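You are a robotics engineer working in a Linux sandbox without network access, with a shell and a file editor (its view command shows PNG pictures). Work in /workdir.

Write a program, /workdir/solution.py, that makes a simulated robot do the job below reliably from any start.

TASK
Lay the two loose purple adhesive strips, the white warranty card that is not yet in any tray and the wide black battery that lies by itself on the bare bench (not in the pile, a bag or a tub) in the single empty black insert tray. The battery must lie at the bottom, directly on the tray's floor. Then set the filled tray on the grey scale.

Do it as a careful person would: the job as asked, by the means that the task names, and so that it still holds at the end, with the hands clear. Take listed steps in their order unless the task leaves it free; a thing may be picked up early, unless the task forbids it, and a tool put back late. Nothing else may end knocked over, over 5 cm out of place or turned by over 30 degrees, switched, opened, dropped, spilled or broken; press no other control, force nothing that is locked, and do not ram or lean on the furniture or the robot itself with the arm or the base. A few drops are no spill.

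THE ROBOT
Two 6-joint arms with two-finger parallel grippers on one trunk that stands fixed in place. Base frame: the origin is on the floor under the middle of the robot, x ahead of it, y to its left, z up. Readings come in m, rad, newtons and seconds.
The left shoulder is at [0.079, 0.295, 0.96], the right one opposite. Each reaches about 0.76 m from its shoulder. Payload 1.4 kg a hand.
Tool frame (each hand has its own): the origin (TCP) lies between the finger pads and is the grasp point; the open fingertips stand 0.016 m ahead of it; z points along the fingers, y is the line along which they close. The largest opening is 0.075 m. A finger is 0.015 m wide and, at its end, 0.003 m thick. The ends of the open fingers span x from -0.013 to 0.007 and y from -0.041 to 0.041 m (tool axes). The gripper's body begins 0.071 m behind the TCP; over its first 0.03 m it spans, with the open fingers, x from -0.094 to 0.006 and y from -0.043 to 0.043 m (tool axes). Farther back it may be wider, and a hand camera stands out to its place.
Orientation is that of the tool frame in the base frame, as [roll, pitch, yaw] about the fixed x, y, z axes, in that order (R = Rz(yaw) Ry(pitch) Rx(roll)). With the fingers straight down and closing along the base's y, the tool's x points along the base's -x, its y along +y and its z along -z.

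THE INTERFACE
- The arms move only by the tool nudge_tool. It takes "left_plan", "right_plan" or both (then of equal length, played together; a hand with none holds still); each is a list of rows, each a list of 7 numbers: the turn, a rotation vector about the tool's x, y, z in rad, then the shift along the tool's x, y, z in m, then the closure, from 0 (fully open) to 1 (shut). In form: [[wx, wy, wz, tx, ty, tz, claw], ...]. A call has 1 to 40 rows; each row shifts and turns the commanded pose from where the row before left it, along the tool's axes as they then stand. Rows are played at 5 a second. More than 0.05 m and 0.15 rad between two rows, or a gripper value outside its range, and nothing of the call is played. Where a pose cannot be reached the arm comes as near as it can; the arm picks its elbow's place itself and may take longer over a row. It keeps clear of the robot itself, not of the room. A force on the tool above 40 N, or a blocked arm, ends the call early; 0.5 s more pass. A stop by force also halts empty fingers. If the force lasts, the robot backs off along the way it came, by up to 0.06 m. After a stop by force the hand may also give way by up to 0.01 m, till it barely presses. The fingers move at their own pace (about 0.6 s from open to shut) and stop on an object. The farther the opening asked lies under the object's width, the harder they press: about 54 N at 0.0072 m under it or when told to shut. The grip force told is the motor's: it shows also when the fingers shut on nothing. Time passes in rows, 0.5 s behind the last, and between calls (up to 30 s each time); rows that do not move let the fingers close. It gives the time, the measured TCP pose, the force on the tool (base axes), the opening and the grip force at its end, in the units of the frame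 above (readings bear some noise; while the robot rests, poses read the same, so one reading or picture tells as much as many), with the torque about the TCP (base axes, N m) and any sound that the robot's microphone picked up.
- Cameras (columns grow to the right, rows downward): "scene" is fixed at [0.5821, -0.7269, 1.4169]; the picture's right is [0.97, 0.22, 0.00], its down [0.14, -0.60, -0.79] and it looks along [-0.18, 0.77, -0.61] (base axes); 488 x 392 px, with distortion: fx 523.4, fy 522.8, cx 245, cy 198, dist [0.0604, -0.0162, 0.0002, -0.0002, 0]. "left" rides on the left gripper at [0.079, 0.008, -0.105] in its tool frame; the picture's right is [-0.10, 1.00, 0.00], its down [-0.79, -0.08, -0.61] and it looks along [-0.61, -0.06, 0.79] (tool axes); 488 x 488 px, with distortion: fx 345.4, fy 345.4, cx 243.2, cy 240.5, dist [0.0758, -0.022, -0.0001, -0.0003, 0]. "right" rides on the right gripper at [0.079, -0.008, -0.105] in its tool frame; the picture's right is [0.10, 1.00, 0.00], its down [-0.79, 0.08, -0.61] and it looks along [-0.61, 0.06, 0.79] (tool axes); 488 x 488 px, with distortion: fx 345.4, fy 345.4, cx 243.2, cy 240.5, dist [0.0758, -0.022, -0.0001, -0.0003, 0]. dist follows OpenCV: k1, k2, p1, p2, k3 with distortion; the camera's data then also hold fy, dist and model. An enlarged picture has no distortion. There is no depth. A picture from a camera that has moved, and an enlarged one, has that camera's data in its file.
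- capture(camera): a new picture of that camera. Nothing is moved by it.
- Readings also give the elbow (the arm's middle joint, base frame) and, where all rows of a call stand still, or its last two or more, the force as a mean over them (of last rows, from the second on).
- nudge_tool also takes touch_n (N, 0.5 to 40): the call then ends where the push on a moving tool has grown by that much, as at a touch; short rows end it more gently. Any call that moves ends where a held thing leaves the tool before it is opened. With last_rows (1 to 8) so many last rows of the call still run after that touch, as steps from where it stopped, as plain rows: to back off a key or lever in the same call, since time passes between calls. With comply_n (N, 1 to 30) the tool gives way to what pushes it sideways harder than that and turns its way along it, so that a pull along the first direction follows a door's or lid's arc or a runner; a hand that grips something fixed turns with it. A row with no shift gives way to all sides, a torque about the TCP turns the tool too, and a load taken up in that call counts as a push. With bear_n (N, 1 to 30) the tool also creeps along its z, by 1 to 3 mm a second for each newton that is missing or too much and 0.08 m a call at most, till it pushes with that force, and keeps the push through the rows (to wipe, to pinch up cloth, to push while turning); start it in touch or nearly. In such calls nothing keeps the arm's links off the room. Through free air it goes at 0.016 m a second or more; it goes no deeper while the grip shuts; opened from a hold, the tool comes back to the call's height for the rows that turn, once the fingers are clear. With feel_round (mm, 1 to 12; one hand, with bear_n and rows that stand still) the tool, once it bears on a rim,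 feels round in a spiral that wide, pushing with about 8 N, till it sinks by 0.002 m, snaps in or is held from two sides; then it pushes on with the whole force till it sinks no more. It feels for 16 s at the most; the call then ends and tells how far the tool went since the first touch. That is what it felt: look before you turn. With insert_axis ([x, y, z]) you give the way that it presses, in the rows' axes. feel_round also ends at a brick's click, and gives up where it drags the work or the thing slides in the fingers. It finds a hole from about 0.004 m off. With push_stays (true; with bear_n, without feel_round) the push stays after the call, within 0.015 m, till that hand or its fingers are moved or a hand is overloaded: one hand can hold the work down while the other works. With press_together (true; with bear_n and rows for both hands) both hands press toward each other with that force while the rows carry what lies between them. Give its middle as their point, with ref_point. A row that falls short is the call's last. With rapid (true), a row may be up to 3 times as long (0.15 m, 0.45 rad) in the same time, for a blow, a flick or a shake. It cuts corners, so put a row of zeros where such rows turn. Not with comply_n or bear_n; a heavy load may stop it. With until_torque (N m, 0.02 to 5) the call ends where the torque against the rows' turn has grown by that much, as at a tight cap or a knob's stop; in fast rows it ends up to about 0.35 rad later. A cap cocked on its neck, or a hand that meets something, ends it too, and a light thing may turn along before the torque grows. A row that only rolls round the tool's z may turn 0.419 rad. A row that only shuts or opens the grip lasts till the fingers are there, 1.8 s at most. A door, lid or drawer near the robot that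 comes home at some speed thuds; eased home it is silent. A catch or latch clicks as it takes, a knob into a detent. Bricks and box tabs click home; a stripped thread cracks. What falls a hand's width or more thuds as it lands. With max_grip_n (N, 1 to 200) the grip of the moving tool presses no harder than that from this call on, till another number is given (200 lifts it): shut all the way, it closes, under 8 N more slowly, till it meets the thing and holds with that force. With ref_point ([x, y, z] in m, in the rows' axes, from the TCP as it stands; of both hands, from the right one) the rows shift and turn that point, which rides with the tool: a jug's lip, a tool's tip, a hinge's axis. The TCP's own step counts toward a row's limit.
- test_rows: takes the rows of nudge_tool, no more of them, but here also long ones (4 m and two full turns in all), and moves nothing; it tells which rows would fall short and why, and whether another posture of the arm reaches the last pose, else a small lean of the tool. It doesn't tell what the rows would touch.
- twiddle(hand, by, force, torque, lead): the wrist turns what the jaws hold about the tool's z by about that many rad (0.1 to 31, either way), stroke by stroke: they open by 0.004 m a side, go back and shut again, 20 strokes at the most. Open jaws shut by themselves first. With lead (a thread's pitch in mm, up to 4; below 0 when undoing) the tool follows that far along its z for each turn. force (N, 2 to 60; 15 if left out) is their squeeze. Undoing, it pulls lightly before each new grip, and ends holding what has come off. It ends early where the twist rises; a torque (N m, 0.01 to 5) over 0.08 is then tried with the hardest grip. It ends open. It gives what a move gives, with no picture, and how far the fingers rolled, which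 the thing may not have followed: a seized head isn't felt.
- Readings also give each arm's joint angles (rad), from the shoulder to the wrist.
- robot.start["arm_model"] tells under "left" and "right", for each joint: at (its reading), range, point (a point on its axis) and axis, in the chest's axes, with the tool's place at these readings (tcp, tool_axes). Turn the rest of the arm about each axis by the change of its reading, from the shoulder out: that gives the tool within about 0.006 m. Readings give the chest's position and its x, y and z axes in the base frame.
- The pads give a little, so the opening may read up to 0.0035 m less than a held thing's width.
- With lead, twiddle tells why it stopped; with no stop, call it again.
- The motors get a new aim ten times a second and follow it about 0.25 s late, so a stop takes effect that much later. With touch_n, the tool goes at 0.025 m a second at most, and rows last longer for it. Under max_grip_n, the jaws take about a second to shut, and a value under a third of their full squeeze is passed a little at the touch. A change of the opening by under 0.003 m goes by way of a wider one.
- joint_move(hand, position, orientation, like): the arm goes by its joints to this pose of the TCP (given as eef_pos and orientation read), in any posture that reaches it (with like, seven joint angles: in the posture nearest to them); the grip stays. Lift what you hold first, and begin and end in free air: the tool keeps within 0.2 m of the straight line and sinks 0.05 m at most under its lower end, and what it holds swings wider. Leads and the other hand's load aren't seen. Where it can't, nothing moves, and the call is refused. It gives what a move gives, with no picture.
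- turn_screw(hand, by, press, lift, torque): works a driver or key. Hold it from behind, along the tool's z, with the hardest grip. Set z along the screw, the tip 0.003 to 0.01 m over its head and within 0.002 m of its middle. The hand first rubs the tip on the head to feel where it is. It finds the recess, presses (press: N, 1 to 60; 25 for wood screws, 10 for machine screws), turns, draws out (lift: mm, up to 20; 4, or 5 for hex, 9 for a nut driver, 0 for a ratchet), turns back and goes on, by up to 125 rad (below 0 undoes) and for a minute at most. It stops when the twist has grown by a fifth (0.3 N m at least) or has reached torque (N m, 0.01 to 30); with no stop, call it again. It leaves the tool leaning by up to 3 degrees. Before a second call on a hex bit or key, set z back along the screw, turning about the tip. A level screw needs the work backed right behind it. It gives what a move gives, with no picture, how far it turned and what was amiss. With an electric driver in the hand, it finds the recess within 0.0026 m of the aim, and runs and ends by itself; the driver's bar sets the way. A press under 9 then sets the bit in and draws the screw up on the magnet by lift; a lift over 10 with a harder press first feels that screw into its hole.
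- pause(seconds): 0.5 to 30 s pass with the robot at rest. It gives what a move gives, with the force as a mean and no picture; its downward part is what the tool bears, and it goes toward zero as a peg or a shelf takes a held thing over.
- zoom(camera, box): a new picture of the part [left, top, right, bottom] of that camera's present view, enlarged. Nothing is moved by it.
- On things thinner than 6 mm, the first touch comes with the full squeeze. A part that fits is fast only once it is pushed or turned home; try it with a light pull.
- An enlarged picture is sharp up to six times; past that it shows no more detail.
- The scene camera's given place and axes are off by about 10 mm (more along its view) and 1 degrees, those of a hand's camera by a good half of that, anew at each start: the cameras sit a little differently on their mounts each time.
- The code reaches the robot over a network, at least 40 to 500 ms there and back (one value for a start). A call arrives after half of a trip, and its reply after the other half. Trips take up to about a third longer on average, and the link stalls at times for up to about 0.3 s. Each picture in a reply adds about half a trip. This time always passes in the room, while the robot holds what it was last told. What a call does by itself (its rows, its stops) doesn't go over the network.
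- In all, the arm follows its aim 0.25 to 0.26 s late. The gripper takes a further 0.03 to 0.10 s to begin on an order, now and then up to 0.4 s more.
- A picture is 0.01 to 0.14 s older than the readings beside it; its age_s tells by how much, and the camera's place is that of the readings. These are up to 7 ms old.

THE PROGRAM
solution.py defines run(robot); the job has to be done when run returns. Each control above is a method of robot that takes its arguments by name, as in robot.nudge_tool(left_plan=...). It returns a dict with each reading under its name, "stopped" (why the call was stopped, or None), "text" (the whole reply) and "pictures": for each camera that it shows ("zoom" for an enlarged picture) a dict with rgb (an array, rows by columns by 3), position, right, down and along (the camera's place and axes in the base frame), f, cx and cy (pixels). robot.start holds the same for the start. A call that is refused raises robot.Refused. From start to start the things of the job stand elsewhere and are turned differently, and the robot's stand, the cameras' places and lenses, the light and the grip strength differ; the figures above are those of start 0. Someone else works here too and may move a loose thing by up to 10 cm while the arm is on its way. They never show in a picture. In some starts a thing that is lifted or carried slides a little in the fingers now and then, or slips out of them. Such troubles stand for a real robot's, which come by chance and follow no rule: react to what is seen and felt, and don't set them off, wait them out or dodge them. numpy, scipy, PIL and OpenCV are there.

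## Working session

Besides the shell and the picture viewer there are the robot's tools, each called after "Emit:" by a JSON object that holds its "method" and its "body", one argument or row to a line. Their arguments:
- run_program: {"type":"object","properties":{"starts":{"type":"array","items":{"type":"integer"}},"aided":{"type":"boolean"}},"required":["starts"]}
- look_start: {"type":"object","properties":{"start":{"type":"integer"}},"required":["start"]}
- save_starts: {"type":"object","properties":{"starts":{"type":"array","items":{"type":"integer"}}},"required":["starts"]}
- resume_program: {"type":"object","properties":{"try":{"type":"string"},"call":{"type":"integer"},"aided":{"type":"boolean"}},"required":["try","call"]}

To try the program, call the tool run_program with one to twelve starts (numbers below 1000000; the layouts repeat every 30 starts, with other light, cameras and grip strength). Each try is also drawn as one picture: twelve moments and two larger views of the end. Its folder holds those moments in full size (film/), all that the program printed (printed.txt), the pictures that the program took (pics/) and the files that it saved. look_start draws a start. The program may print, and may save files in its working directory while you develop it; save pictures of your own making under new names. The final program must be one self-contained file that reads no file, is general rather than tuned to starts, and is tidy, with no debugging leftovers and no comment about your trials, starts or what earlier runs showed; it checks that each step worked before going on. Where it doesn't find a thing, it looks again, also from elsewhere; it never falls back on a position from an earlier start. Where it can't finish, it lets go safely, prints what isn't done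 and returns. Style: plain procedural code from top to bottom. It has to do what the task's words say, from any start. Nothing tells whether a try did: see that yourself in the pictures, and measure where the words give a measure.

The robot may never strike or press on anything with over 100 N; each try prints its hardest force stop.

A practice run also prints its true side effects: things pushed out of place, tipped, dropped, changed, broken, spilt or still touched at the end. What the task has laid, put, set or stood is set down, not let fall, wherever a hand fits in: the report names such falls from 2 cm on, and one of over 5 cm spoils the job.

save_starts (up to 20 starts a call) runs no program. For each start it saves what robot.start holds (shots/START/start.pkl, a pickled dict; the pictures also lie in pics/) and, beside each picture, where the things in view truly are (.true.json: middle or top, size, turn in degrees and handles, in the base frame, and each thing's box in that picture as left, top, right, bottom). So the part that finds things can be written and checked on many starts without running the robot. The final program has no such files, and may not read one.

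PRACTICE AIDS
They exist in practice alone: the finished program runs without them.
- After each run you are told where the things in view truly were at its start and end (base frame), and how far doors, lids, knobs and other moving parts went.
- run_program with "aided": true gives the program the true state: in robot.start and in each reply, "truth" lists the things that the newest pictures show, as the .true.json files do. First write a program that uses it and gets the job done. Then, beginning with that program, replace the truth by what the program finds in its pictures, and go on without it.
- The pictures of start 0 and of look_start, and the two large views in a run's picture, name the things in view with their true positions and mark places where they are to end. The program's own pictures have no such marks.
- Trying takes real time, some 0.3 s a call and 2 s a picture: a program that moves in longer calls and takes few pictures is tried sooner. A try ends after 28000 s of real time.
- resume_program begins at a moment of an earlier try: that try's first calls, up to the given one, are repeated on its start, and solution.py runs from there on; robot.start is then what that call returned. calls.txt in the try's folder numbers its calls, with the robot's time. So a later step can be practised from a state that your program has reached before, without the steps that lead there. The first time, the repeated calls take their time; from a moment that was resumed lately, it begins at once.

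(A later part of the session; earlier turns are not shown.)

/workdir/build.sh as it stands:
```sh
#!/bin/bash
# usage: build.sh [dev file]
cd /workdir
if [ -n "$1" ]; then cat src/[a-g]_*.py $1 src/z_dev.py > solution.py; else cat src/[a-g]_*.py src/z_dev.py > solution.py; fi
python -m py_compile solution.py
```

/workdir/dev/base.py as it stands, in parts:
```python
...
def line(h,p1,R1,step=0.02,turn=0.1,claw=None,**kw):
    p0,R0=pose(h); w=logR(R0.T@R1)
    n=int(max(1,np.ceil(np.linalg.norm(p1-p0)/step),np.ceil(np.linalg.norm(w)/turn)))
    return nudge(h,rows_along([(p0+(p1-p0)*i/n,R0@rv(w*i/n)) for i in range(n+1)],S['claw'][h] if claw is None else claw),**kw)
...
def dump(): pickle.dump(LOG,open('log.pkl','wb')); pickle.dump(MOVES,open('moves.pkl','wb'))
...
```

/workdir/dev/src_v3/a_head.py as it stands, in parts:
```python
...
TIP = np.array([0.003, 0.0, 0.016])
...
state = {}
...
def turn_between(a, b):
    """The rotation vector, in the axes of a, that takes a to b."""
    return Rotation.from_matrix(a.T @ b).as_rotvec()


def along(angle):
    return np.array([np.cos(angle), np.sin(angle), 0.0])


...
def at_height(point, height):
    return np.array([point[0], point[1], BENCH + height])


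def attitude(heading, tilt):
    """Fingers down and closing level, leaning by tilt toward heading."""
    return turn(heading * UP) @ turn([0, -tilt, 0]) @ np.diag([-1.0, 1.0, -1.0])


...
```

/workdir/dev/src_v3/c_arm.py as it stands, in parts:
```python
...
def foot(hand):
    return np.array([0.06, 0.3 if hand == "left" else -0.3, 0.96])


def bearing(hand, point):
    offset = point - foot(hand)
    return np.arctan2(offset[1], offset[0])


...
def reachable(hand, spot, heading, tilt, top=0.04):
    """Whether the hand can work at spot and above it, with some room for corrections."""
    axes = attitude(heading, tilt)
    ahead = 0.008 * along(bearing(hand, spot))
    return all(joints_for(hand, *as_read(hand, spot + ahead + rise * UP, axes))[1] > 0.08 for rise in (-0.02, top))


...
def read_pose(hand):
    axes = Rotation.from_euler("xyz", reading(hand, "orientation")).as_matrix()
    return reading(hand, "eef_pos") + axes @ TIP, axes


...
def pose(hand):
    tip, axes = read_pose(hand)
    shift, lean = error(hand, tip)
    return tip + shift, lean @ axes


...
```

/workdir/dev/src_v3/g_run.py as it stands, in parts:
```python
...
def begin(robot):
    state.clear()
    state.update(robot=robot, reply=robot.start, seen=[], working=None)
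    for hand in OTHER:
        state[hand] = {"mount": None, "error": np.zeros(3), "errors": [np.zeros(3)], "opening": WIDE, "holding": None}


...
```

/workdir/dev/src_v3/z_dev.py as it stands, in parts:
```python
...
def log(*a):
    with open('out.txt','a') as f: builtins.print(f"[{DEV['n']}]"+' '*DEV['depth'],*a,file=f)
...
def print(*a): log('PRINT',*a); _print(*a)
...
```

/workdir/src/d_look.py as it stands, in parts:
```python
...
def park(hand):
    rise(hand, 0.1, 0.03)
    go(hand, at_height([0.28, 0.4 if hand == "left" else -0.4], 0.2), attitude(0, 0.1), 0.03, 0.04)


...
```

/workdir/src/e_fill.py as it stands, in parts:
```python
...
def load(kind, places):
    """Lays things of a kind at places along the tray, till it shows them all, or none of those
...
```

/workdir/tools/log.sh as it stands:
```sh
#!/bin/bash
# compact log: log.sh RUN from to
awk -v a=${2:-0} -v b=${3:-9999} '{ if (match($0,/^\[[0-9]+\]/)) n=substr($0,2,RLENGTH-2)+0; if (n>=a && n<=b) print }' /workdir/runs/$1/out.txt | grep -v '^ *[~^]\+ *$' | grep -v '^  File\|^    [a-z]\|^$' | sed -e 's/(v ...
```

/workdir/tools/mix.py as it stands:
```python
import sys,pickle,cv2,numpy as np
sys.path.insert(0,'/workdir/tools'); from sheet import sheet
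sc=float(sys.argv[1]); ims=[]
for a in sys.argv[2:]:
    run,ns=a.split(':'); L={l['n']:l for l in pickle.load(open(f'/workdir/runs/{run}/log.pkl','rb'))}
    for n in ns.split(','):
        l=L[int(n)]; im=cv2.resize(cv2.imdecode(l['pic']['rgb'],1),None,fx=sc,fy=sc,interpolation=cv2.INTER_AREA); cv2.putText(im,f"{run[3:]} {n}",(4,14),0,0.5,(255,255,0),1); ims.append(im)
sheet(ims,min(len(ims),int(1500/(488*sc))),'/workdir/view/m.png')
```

```bash
cd /workdir && python tools/mix.py 0.75 041_start44:123,128,134,143,158,185,195,208; python - <<'E'
import pickle,numpy as np
L=pickle.load(open('/workdir/runs/041_start43/log.pkl','rb'))
for l in L:
    if 205<=l['n']<=245: print(l['n'],l['state']['right_joint angles'],l['state']['right_eef_pos'],np.round(l['hand']['error'],3))
E
tools/log.sh 041_start44 198 215 200
```

```text
205 [0.122, 0.876, 0.0, 0.853, 1.3, 1.559, 0.002] [0.514, -0.2424, 0.9061] [-0.016 -0.068  0.002]
207 [0.969, 0.754, 0.0, 0.949, 1.279, 1.567, -0.007] [0.3127, 0.0679, 0.9357] [-0.011 -0.068  0.003]
210 [1.197, 0.689, 0.0, 1.581, 0.302, 1.831, 0.367] [0.271, 0.1632, 0.8289] [-0.02  -0.078 -0.001]
216 [1.199, 0.693, 0.0, 1.581, 0.297, 1.831, 0.367] [0.2708, 0.1635, 0.8275] [-0.038 -0.076  0.002]
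245 [0.972, 0.742, 0.0, 0.974, 1.269, 1.552, 0.0] [0.3073, 0.0684, 0.934] [-0.02  -0.073  0.002]
[198] < look (<tray .410,.059 y137 s1.05 m0.91 v0.4>)) lean=[ 1.8 -2.8] sag=0.4 h=30
[204] < stroke = None 
 TRUTH batt[.408,.057,.764] y-41 t0 stri[.393,0.04,.771] stri[.425,.042,.769] card[.405,.056,.767] tray[.408,0.06,.767] y-41 t0
[204] > find (left tray)
[206] < look (<tray .410,.061 y138 s1.04 m0.87 v0.9>)) lean=[ 1.2 -1.3] sag=1.9 h=154
[206] < find = <tray .410,.061 y138 s1.04 m0.87 v0.9>) 
[206] < count_inside (2 None) 
[206] < load = None 
 TRUTH batt[.408,.057,.764] y-41 t0 stri[.393,0.04,.771] stri[.425,.042,.769] card[.405,.056,.767] tray[.408,0.06,.767] y-41 t0
[206] > weigh ()
[212] < learn_mount None NoneTraceback (most recent call last):
  File "/workdir/tools/mix.py", line 7, in <module>
    l=L[int(n)]; im=cv2.resize(cv2.imdecode(l['pic']['rgb'],1),None,fx=sc,fy=sc,interpolation=cv2.INTER_AREA); cv2.putText(im,f"{run[3:]} {n}",(4,14),0,0.5,(255,255,0),1); ims.append(im)
      ~^^^^^^^^
KeyError: 208
```

View /workdir/view/m.png

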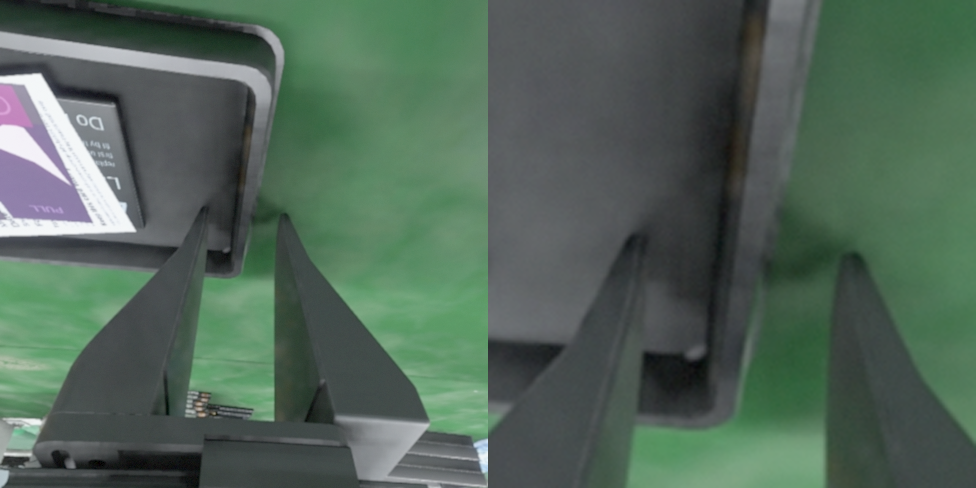

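```bash
cd /workdir && python tools/mix.py 0.75 041_start44:123,128,134,143,158,185,195,206; python - <<'E'
import pickle,numpy as np,glob
s=pickle.load(open(sorted(glob.glob('/workdir/shots/*/start.pkl'))[0],'rb'))
for j in s['arm_model']['right']['joints'] if 'joints' in s['arm_model']['right'] else [s['arm_model']['right']]: print(j)
E
```

```text
{'at': [-0.51889, 0.09739, 0.0, 1.79804, 1.25367, 1.58389, -0.51958], 'range': [[-2.58309, 3.01942], [-1.53589, 2.05949], [0.0, 0.0], [0.03491, 3.05433], [-1.53589, 1.53589], [0.03491, 3.10669], [-2.05949, 2.05949]], 'point': [[0.06, -0.3, -0.0409], [0.0774, -0.3099, 0.0], [0.0774, -0.3099, 0.0], [0.0997, -0.3226, 0.2627], [0.3179, -0.4473, 0.2414], [0.3517, -0.4666, 0.1671], [0.317, -0.4473, 0.1321]], 'axis': [[0.0, 0.0, 1.0], [0.496, 0.8683, 0.0], [0.0, 0.0, 0.0], [0.496, 0.8683, 0.0], [0.496, 0.8683, 0.0], [-0.8683, 0.496, 0.0075], [-0.0131, -0.0077, -0.9999]], 'slides': [False, False, False, False, False, False, False], 'tcp': [0.2713, -0.4483, 0.0017], 'tool_axes': [[-0.9999, -0.0006, 0.0131], [-0.0007, 1.0, -0.0077], [-0.0131, -0.0077, -0.9999]]}
```

View /workdir/view/m.png

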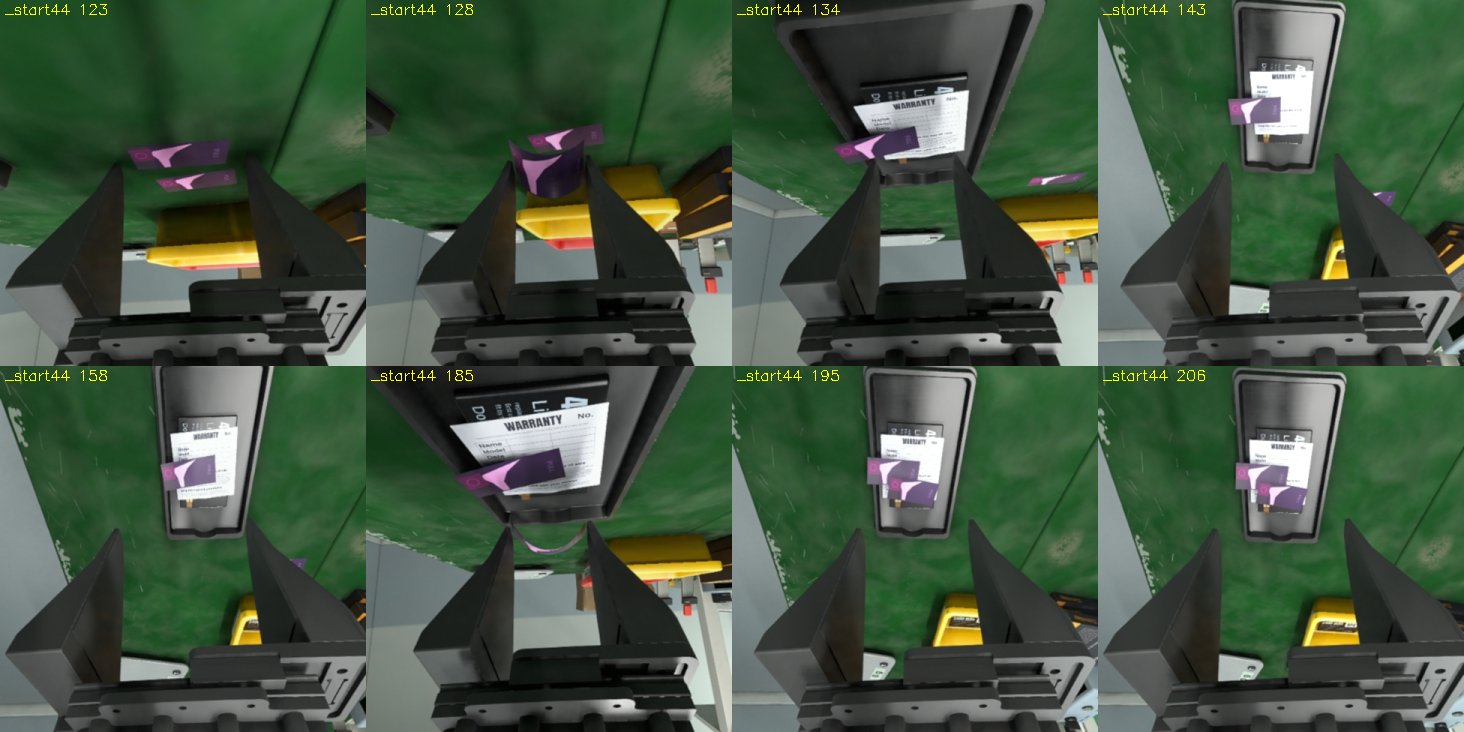

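```bash
cd /workdir && cat > dev/x16.py <<'E'

def run(robot):
    begin(robot)
    h='right'
    state['reply']=robot.pause(seconds=0.5)
    tip,axes=read_pose(h)
    d=axes.T@np.array([0,0,-0.015])
    r=robot.test_rows(right_plan=[[0,0,0,*d,0.6]]*3); print({k:v for k,v in r.items() if k!='pictures' and k!='truth'})
    r=robot.nudge_tool(right_plan=[[0,0,0,*d,0.6]]*2); print(r['text'][:600]); 
    d=axes.T@np.array([0,0,0.03])
    r=robot.test_rows(right_plan=[[0,0,0,*d,0.6]]*2); print(r['text'])
E
./build.sh dev/x16.py
```

```text
(no output)
```

Emit:
{"method": "resume_program", "body": {
  "try": "041_start43",
  "call": 210
}}

```text
start 43: the program ran to its end; ended at 343 s after 5 calls; force stops 0; side effects: none; picture: runs/042_start43/film.png
truly, at the start (base frame, m): wide battery middle [0.445, -0.021, 0.762], turned -45.0 degrees; insert top [0.324, 0.115, 0.762], turned -45.0 degrees; adhesive strip middle [0.498, 0.145, 0.76], its own corners [[0.467, 0.139, 0.76], [0.486, 0.116, 0.76], [0.53, 0.151, 0.76], [0.511, 0.174, 0.76]], 100% lying open; adhesive strip middle [0.534, 0.117, 0.76], its own corners [[0.504, 0.106, 0.76], [0.527, 0.086, 0.76], [0.564, 0.128, 0.76], [0.541, 0.148, 0.76]], 100% lying open; warranty card middle [0.452, 0.198, 0.76], its own corners [[0.405, 0.191, 0.76], [0.454, 0.15, 0.76], [0.5, 0.205, 0.76], [0.451, 0.246, 0.76]], 100% lying open; insert tray middle [0.325, 0.113, 0.767], turned -45.0 degrees; check scale middle [0.634, -0.225, 0.769], turned -132.0 degrees; check scale tare button middle [0.553, -0.221, 0.779], slid to -0.0 (shut 0.0, open 0.002); phone battery middle [0.531, 0.405, 0.821], turned -173.0 degrees; phone battery middle [0.533, 0.406, 0.816], turned -170.0 degrees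; phone battery middle [0.532, 0.401, 0.807], turned -165.0 degrees; phone battery middle [0.533, 0.405, 0.812], turned -169.0 degrees; phone battery middle [0.536, 0.403, 0.803], turned -164.0 degrees; phone battery middle [0.535, 0.398, 0.794], turned -156.0 degrees; phone battery middle [0.61, 0.062, 0.765], turned 45.0 degrees; phone battery middle [0.536, 0.403, 0.798], turned -163.0 degrees
truly, at the end (base frame, m): wide battery middle [0.322, 0.115, 0.764], turned -45.0 degrees; insert top [0.324, 0.115, 0.762], turned -45.0 degrees; adhesive strip middle [0.336, 0.101, 0.767], its own corners [[0.305, 0.093, 0.767], [0.326, 0.071, 0.767], [0.366, 0.109, 0.767], [0.346, 0.131, 0.767]], 100% lying open; adhesive strip middle [0.314, 0.123, 0.767], its own corners [[0.283, 0.114, 0.767], [0.304, 0.093, 0.767], [0.344, 0.132, 0.767], [0.323, 0.153, 0.767]], 100% lying open; warranty card middle [0.323, 0.113, 0.766], its own corners [[0.322, 0.161, 0.766], [0.275, 0.117, 0.766], [0.325, 0.064, 0.766], [0.371, 0.108, 0.766]], 100% lying open; insert tray middle [0.325, 0.113, 0.767], turned -45.0 degrees; check scale middle [0.634, -0.225, 0.769], turned -132.0 degrees; phone battery middle [0.531, 0.405, 0.821], turned -173.0 degrees; phone battery middle [0.533, 0.406, 0.816], turned -170.0 degrees; phone battery middle [0.537, 0.439, 0.825], turned -89.0 degrees; short battery middle [0.532, 0.456, 0.821], turned -81.0 degrees; phone battery middle [0.533, 0.405, 0.812], turned -169.0 degrees; phone battery middle [0.532, 0.401, 0.807], turned -165.0 degrees; short battery middle [0.528, 0.454, 0.807], turned -75.0 degrees; short battery middle [0.534, 0.457, 0.816], turned -81.0 degrees; phone battery middle [0.536, 0.403, 0.803], turned -164.0 degrees
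truly, parts that move: check scale tare button slides from 0 (shut) to 2 (open) mm: -0 at the start, -0 to -0 on the way, -0 at the end
{'stopped': None, 'text': "right hand would fall short: row 1, 2, 3 (row 1: the arm would meet the robot's body; short by 0.014 m and 0.0 rad; no clear posture reaches the last pose from here; it does with the tool turned by [-0.175, 0.192, 0.0] rad about the base axes)", 'right hand would fall short': "row 1, 2, 3 (row 1: the arm would meet the robot's body; short by 0.014 m and 0.0 rad; no clear posture reaches the last pose from here; it does with the tool turned by [-0.175, 0.192, 0.0] rad about the base axes)"}
time_s: 343.3
left_eef_pos: [0.2804, 0.4, 0.9777]
left_orientation: [3.107, 0.178, -3.14]
left_contact_force: [-1.5, -1.9, -1.1]
left_moment: [0.04, -0.01, 0.04]
left_opening: 0.0634
left_grasp_force: 0.1
left_joint angles: [-0.382, -0.126, 0.0, 1.936, 1.152, 1.538, -0.374]
left_elbow: [0.0473, 0.2959, 1.2244]
right_eef_pos: [0.2708, 0.1632, 0.8278]
right_orientation: [-3.129, 0.622, -2.382]
right_contact_force: [0.2, -0.2, 1.6]
right_moment: [-0.05, 0.04, 0.05]
right_opening: 0.0301
right_grasp_force: 0.1
right_joint angles: [1.197, 0.691, 0.0, 1.583, 0.297, 1.831, 0.367]
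right_elbow: [0.128,
every row is in reach
```

```bash
cd /workdir && cat > dev/x17.py <<'E'

def run(robot):
    begin(robot)
    rng=np.random.default_rng(1); out=[]
    for h in ('left','right'):
        park(h)
    for h in ('right','left'):
        n=0
        while n<350:
            tip=at_height([rng.uniform(0.17,0.42),rng.uniform(-0.12,0.3)],rng.choice([0.003,0.003,0.04]))
            heading=bearing(h,tip)+rng.uniform(-1.9,1.9); tilt=rng.uniform(0.05,0.77)
            axes=attitude(heading,tilt)
            if not reachable(h,tip,heading,tilt): continue
            n+=1
            mid=at_height(foot(h)+0.42*along(bearing(h,tip)),0.08)
            path=[pose(h),(mid,attitude(bearing(h,tip),0.2)),(mid,attitude(heading,0.2)),(tip,axes)]
            frames=[(t-a@TIP,a) for t,a in path]
            rows=[[*turn_between(a,b),*(a.T@(q-p)),0.6] for (p,a),(q,b) in zip(frames,frames[1:])]
            try: text=robot.test_rows(**{h+'_plan':np.array(rows).tolist()})['text']
            except robot.Refused as e: text='REF '+str(e)
            out.append((h,tip,heading,tilt,text))
    pickle.dump(out,open('self.pkl','wb'))
E
./build.sh dev/x17.py
```

```text
(no output)
```

Emit:
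{"method": "run_program", "body": {
  "starts": [0],
  "aided": true
}}

```text
start 0: the program ran to its end; ended at 318 s after 702 calls; force stops 0; side effects: none; picture: runs/043_start0/film.png
truly, at the start (base frame, m): wide battery middle [0.481, -0.057, 0.762], turned -45.0 degrees; insert top [0.359, 0.079, 0.762], turned -45.0 degrees; adhesive strip middle [0.534, 0.11, 0.76], its own corners [[0.503, 0.104, 0.76], [0.522, 0.08, 0.76], [0.565, 0.116, 0.76], [0.546, 0.139, 0.76]], 100% lying open; adhesive strip middle [0.569, 0.081, 0.76], its own corners [[0.54, 0.07, 0.76], [0.562, 0.05, 0.76], [0.599, 0.093, 0.76], [0.576, 0.112, 0.76]], 100% lying open; warranty card middle [0.488, 0.163, 0.76], its own corners [[0.44, 0.156, 0.76], [0.489, 0.114, 0.76], [0.536, 0.17, 0.76], [0.487, 0.211, 0.76]], 100% lying open; insert tray middle [0.361, 0.078, 0.767], turned -45.0 degrees; check scale middle [0.574, -0.218, 0.769], turned -52.0 degrees; phone battery middle [0.566, 0.37, 0.821], turned -173.0 degrees; phone battery middle [0.568, 0.37, 0.816], turned -170.0 degrees; phone battery middle [0.567, 0.366, 0.807], turned -165.0 degrees; phone battery middle [0.569, 0.369, 0.812], turned -169.0 degrees; phone battery middle [0.571, 0.367, 0.803], turned -164.0 degrees; phone battery middle [0.571, 0.367, 0.798], turned -163.0 degrees; phone battery middle [0.571, 0.363, 0.794], turned -156.0 degrees; phone battery middle [0.571, 0.361, 0.789], turned -157.0 degrees; phone battery middle [0.571, 0.359, 0.785], turned -157.0 degrees
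truly, at the end (base frame, m): wide battery middle [0.481, -0.057, 0.762], turned -45.0 degrees; insert top [0.359, 0.079, 0.762], turned -45.0 degrees; adhesive strip middle [0.534, 0.11, 0.76], its own corners [[0.503, 0.104, 0.76], [0.522, 0.08, 0.76], [0.565, 0.116, 0.76], [0.546, 0.139, 0.76]], 100% lying open; adhesive strip middle [0.569, 0.081, 0.76], its own corners [[0.54, 0.07, 0.76], [0.562, 0.05, 0.76], [0.599, 0.093, 0.76], [0.576, 0.112, 0.76]], 100% lying open; warranty card middle [0.488, 0.163, 0.76], its own corners [[0.44, 0.156, 0.76], [0.489, 0.114, 0.76], [0.536, 0.17, 0.76], [0.487, 0.211, 0.76]], 100% lying open; insert tray middle [0.361, 0.078, 0.767], turned -45.0 degrees; check scale middle [0.574, -0.218, 0.769], turned -52.0 degrees; front filled anti-static bag middle [0.237, 0.634, 0.764]; short battery middle [0.567, 0.421, 0.821], turned -81.0 degrees; phone battery middle [0.566, 0.37, 0.821], turned -173.0 degrees; phone battery middle [0.573, 0.403, 0.825], turned -89.0 degrees; short battery middle [0.564, 0.419, 0.807], turned -75.0 degrees; short battery middle [0.57, 0.422, 0.816], turned -81.0 degrees; phone battery middle [0.568, 0.37, 0.816], turned -170.0 degrees; phone battery middle [0.569, 0.369, 0.812], turned -169.0 degrees; short battery middle [0.572, 0.422, 0.812], turned -80.0 degrees
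```

```bash
cd /workdir && ./build.sh && cat > tools/selfc.py <<'E'
import sys; sys.path.insert(0,'/workdir/tools')
from relook import *
import re,collections
out=pickle.load(open('/workdir/runs/043_start0/self.pkl','rb'))
print(collections.Counter((o[0],re.sub(r'short by.*','',o[4].split('short:')[-1])[:70]) for o in out))
import matplotlib; matplotlib.use('Agg'); import matplotlib.pyplot as plt
fig,ax=plt.subplots(2,3,figsize=(15,9))
for i,h in enumerate(('right','left')):
    for o in out:
        if o[0]!=h: continue
        A=attitude(o[2],o[3]); bad='every row' not in o[4]
        for j,off in enumerate(([0,0,0.1],[0,0,0.16],[0.0438,0,0.1824])):
            p=o[1]-A@off
            ax[i,j].plot(p[0],p[1],'r.' if bad else 'g.')
plt.tight_layout(); plt.savefig('/workdir/view/m.png',dpi=80)
E
python tools/selfc.py
```

```text
Counter({('left', 'every row is in reach'): 271, ('right', 'every row is in reach'): 232, ('right', " row 3 (row 3: the arm would meet the robot's body; "): 82, ('left', " row 3 (row 3: the arm would meet the robot's body; "): 65, ('right', " row 1, 2, 3 (row 1: the arm would meet the robot's body; "): 30, ('left', " row 1, 2, 3 (row 1: the arm would meet the robot's body; "): 14, ('right', " row 1, 2 (row 1: the arm would meet the robot's body; "): 3, ('right', " row 1, 3 (row 1: the arm would meet the robot's body; "): 2, ('right', " row 2, 3 (row 2: the arm would meet the robot's body; "): 1})Traceback (most recent call last):
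  File "/workdir/tools/selfc.py", line 6, in <module>
    import matplotlib; matplotlib.use('Agg'); import matplotlib.pyplot as plt
    ^^^^^^^^^^^^^^^^^
ModuleNotFoundError: No module named 'matplotlib'
```

View /workdir/view/m.png

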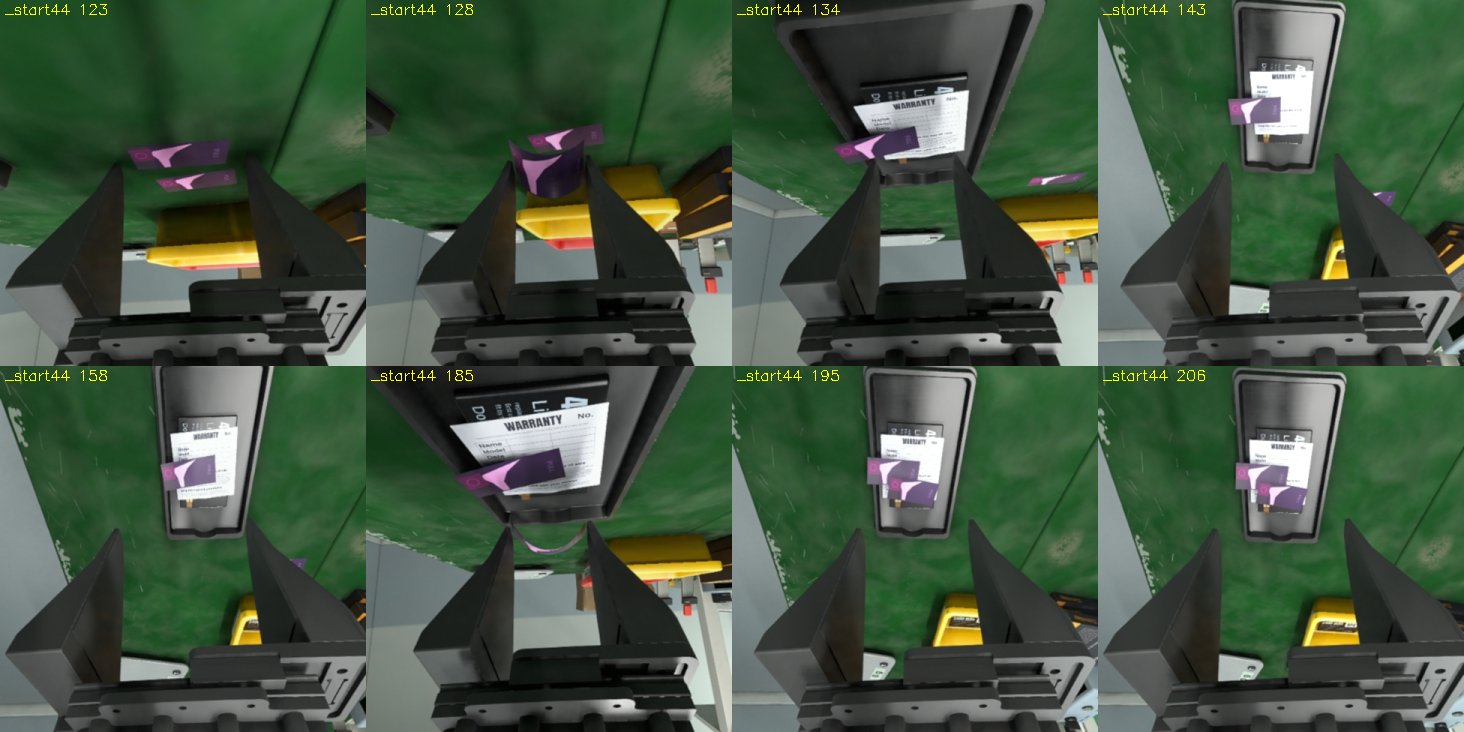

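```bash
cd /workdir && cat > tools/selfc.py <<'E'
import sys; sys.path.insert(0,'/workdir/tools')
from relook import *
out=pickle.load(open('/workdir/runs/043_start0/self.pkl','rb'))
rows=[]
for i,h in enumerate(('right','left')):
    ims=[np.full((400,400,3),255,np.uint8) for _ in range(3)]
    for im in ims:
        for x in np.arange(0,0.5,0.1): cv2.line(im,(int(x*800),0),(int(x*800),400),(200,200,200)); cv2.putText(im,f'{x:.1f}',(int(x*800),395),0,0.35,(0,0,0))
        for y in np.arange(-0.2,0.4,0.1): cv2.line(im,(0,int(220-y*550)),(400,int(220-y*550)),(200,200,200)); cv2.putText(im,f'{y:.1f}',(0,int(220-y*550)),0,0.35,(0,0,0))
    for o in out:
        if o[0]!=h or 'row 1' in o[4] or 'row 2' in o[4]: continue
        A=attitude(o[2],o[3]); bad='every row' not in o[4]
        for j,off in enumerate(([0,0,0.1],[0,0,0.16],[0.0438,0,0.1824])):
            p=o[1]-A@off
            cv2.circle(ims[j],(int(p[0]*800),int(220-p[1]*550)),3,(0,0,255) if bad else (0,160,0),-1)
    rows.append(np.hstack(ims))
cv2.imwrite('/workdir/view/m.png',np.vstack(rows))
E
python tools/selfc.py
```

```text
(no output)
```

View /workdir/view/m.png

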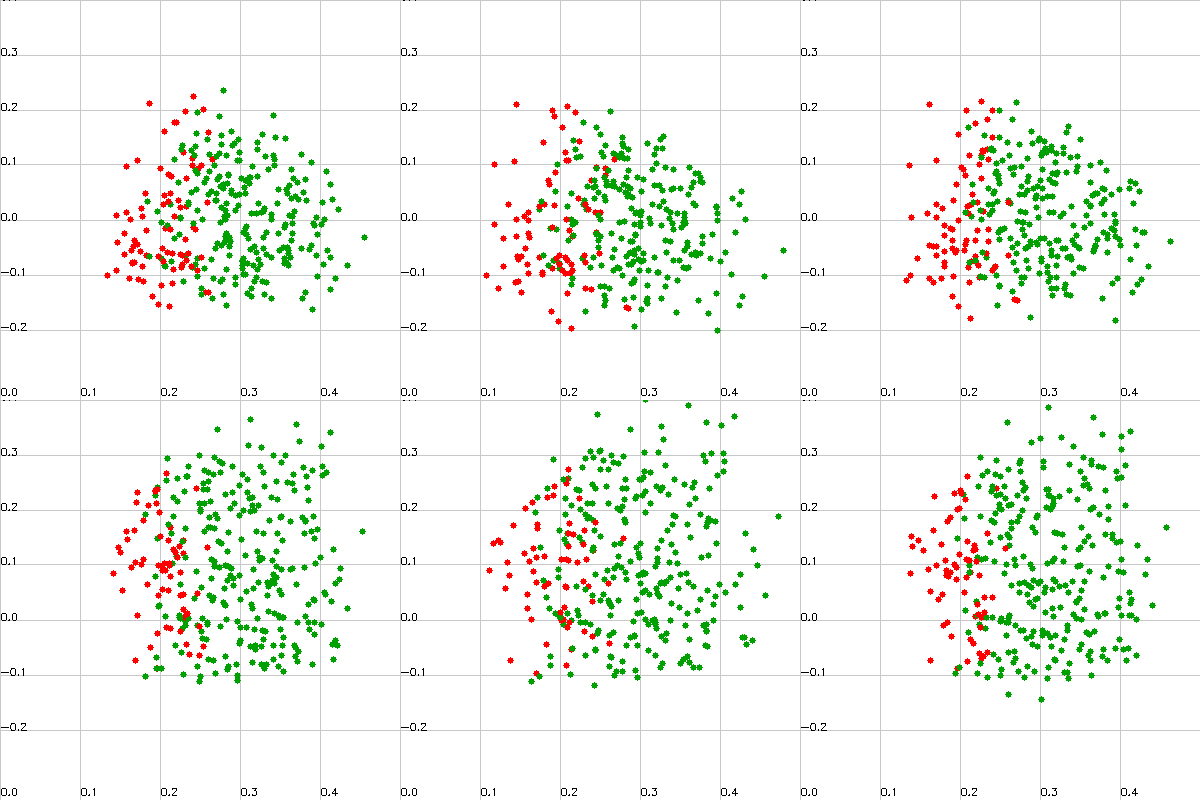

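```bash
cd /workdir && cat > tools/selfc2.py <<'E'
import sys; sys.path.insert(0,'/workdir/tools')
from relook import *
from scipy.optimize import differential_evolution
out=[o for o in pickle.load(open('/workdir/runs/043_start0/self.pkl','rb')) if 'row 1' not in o[4] and 'row 2' not in o[4]]
A=np.array([attitude(o[2],o[3]) for o in out]); T=np.array([o[1] for o in out]); bad=np.array(['every row' not in o[4] for o in out])
def score(p,n):
    pts=np.array([[p[3*k],s*p[3*k+1],-p[3*k+2]] for k in range(n) for s in(-1,1)]); r=np.repeat(np.r_[0,p[3*n:4*n-1]],2)
    P=T[:,None]+np.einsum('nij,kj->nki',A,pts)
    dy=np.maximum(np.abs(P[...,1])-p[-3],0)
    return (np.hypot(P[...,0]-p[-2],dy)-r).min(1)-p[-1]
for n in (1,2):
    b=[(-0.15,0.15),(0,0.08),(0,0.25)]*n+[(-0.05,0.05)]*(n-1)+[(0,0.3),(-0.1,0.12),(0,0.35)]
    r=differential_evolution(lambda p:np.log1p(np.exp(np.clip(score(p,n)*np.where(bad,1,-1)/0.003,-30,30))).sum(),b,seed=0,maxiter=300,tol=1e-4)
    s=score(r.x,n); print(n,r.x.round(3),r.fun,'wrong',((s<0)!=bad).sum(),'bad max',np.sort(s[bad])[-5:],'good min',np.sort(s[~bad])[:5])
for k in np.argsort(-s*bad)[:6]: print(out[k][:4],s[k])
E
python tools/selfc2.py
```

```text
1 [-0.062  0.     0.205  0.194 -0.075  0.305] 218.3359467711103 wrong 42 bad max [0.022 0.037 0.038 0.038 0.042] good min [-0.035 -0.029 -0.028 -0.026 -0.021]
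2 [-0.031  0.02   0.06  -0.024  0.     0.25  -0.03   0.173 -0.1    0.313] 142.69413079790922 wrong 32 bad max [0.015 0.017 0.026 0.03  0.039] good min [-0.027 -0.024 -0.023 -0.02  -0.02 ]
('right', array([ 0.285, -0.052,  0.763]), np.float64(0.45076285536329097), 0.3758206601403139) 0.03851313576762233
('right', array([0.304, 0.038, 0.763]), np.float64(0.1358270026724201), 0.46938018377045465) 0.029832095013407944
('left', array([0.282, 0.27 , 0.763]), np.float64(0.7149919827654303), 0.4973698998918599) 0.026078849178408525
('right', array([0.26 , 0.149, 0.763]), np.float64(0.7018781936313292), 0.4127381241400613) 0.01670838665571195
('right', array([ 0.28 , -0.09 ,  0.763]), np.float64(-0.1409340683680732), 0.4274856986492474) 0.01531086918090474
('right', array([0.26 , 0.113, 0.763]), np.float64(2.7374868682188493), 0.05148092700652629) 0.014525190825679324
```

```bash
cd /workdir && for r in runs/0[1-4]*; do [ -f $r/log.pkl ] && [ -f $r/out.txt ] && python tools/sum.py $r 2>/dev/null | sed "s/ .*| tilt[^|]*|//" | grep -E "[0-9]->" | sed "s/^/$(basename $r | cut -c1-4)/" ; done | cut -c1-170 | head -90; ls runs | wc -l
```

```text
014_start7 battery 15->18 [-72,-35,0]; battery 89->93 [4,6,0]; card 121->125 [2,6,0]
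015_start5 battery 82->86 [7,7,0]; card 148->152 [3,8,0]
016_start5 battery 38->41 [1,1,35]; card 38->41 [1,1,34]; tray 38->41 [0,0,34]; battery 42->45 [11,-76,1]; card 42->45 [10,-77,1]; tray 42->45 [8,-75,1]; battery 45->48 [
018_start1 tray 30->34 [-13,13,0]
018_start7 card 166->170 [1,6,0]
019_start14 card 295->299 [-38,-1,0]
023_start1 card 298->310 [0,0,41]; card 310->312 [5,-4,11]; card 312->317 [-4,3,-52]; card 326->348 [-1,-2,40]; card 348->350 [4,-3,12]; card 350->355 [-3,3,-52]; card 36
023_start13 card 327->337 [0,4,40]; card 337->339 [5,-4,6]; card 339->345 [-6,2,-46]; card 352->373 [-3,4,44]; card 373->375 [4,-5,6]; card 375->381 [-4,3,-50]; card 387-
023_start2 card 353->375 [-1,1,43]; card 375->377 [4,-5,8]; card 377->382 [-4,4,-51]; card 388->408 [-1,1,41]; card 408->410 [4,-3,8]; card 410->416 [-3,4,-49]; card 425-
023_start7 card 347->360 [-3,3,38]; card 360->362 [5,-4,5]; card 362->368 [-6,2,-43]; card 374->387 [-1,2,40]; card 389->395 [-2,2,-44]; card 404->417 [-1,-1,41]; card 41
024_start1 battery 7->14 [162,-170,14]
025_start12 battery 10->13 [70,4,0]
025_start3 battery 90->100 [5,6,0]
025_start4 scale 218->228 [10,-5,0]
026_start8 card 129->138 [5,5,0]
027_start16 card 111->124 [-6,4,0]
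027_start8 battery 77->89 [6,5,0]
030_start10 card 196->198 [0,-7,0]
031_start19 battery 17->33 [-90,100,9]; battery 42->48 [-31,37,-7]; battery 102->112 [5,5,0]
031_start20 battery 25->37 [-76,98,10]; battery 41->47 [-7,3,-1]; battery 47->53 [-46,35,-7]; card 94->99 [-20,-28,-6]; battery 134->143 [-7,-3,0]; card 134->143 [-3,4,8]
031_start21 battery 28->41 [-34,62,10]
031_start22 battery 19->34 [-60,78,13]; battery 46->52 [-56,57,-11]; card 95->101 [32,39,-10]; card 101->108 [9,-2,0]; battery 185->189 [-9,-4,0]; card 185->189 [-22,-17,
034_start28 battery 10->14 [-70,-48,0]
035_start23 battery 41->52 [-26,33,-6]; card 97->108 [-21,-16,-5]; battery 190->198 [-7,-5,0]; card 190->198 [-7,-6,0]; tray 190->198 [-13,-11,0]; battery 202->215 [-11,-
035_start26 battery 44->56 [-59,61,-11]; card 111->122 [-42,-24,-6]; battery 181->191 [-9,-10,0]; card 181->191 [-10,-9,0]; tray 181->191 [-11,-11,0]
035_start28 battery 65->68 [-84,-34,0]; battery 105->117 [-37,55,-9]; card 175->191 [-33,-25,-6]; battery 263->275 [-12,-9,0]; card 263->275 [-12,-9,0]; tray 263->275 [-1
036_start1 battery 10->13 [-50,-57,0]; battery 56->69 [-75,62,-12]
036_start2 battery 54->67 [-74,87,-9]
037_start25 battery 19->22 [30,-53,0]; battery 81->96 [-80,49,-10]; battery 145->161 [36,36,0]; card 145->161 [41,42,-1]; tray 145->161 [40,42,0]; battery 172->183 [-7,-7
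037_start26 battery 103->114 [7,7,0]; battery 320->334 [-7,-12,0]; card 320->334 [-7,-10,1]; tray 320->334 [-5,-11,0]
037_start27 card 92->110 [19,32,-8]; battery 194->210 [22,23,0]; card 194->210 [23,26,0]; tray 194->210 [32,32,0]
039_start32 card 86->105 [29,22,-9]; card 109->130 [23,16,0]; battery 155->168 [7,7,0]
039_start36 scale 173->176 [-29,73,0]
039_start38 scale 171->173 [44,-49,0]
039_start41 battery 79->90 [6,6,0]
041_start36 battery 27->30 [-46,-52,0]
041_start44 battery 147->158 [12,15,0]; card 147->158 [11,15,0]; tray 147->158 [13,17,0]
041_start45 scale 186->189 [39,6,0]
041_start47 scale 204->206 [69,-16,0]
117
```

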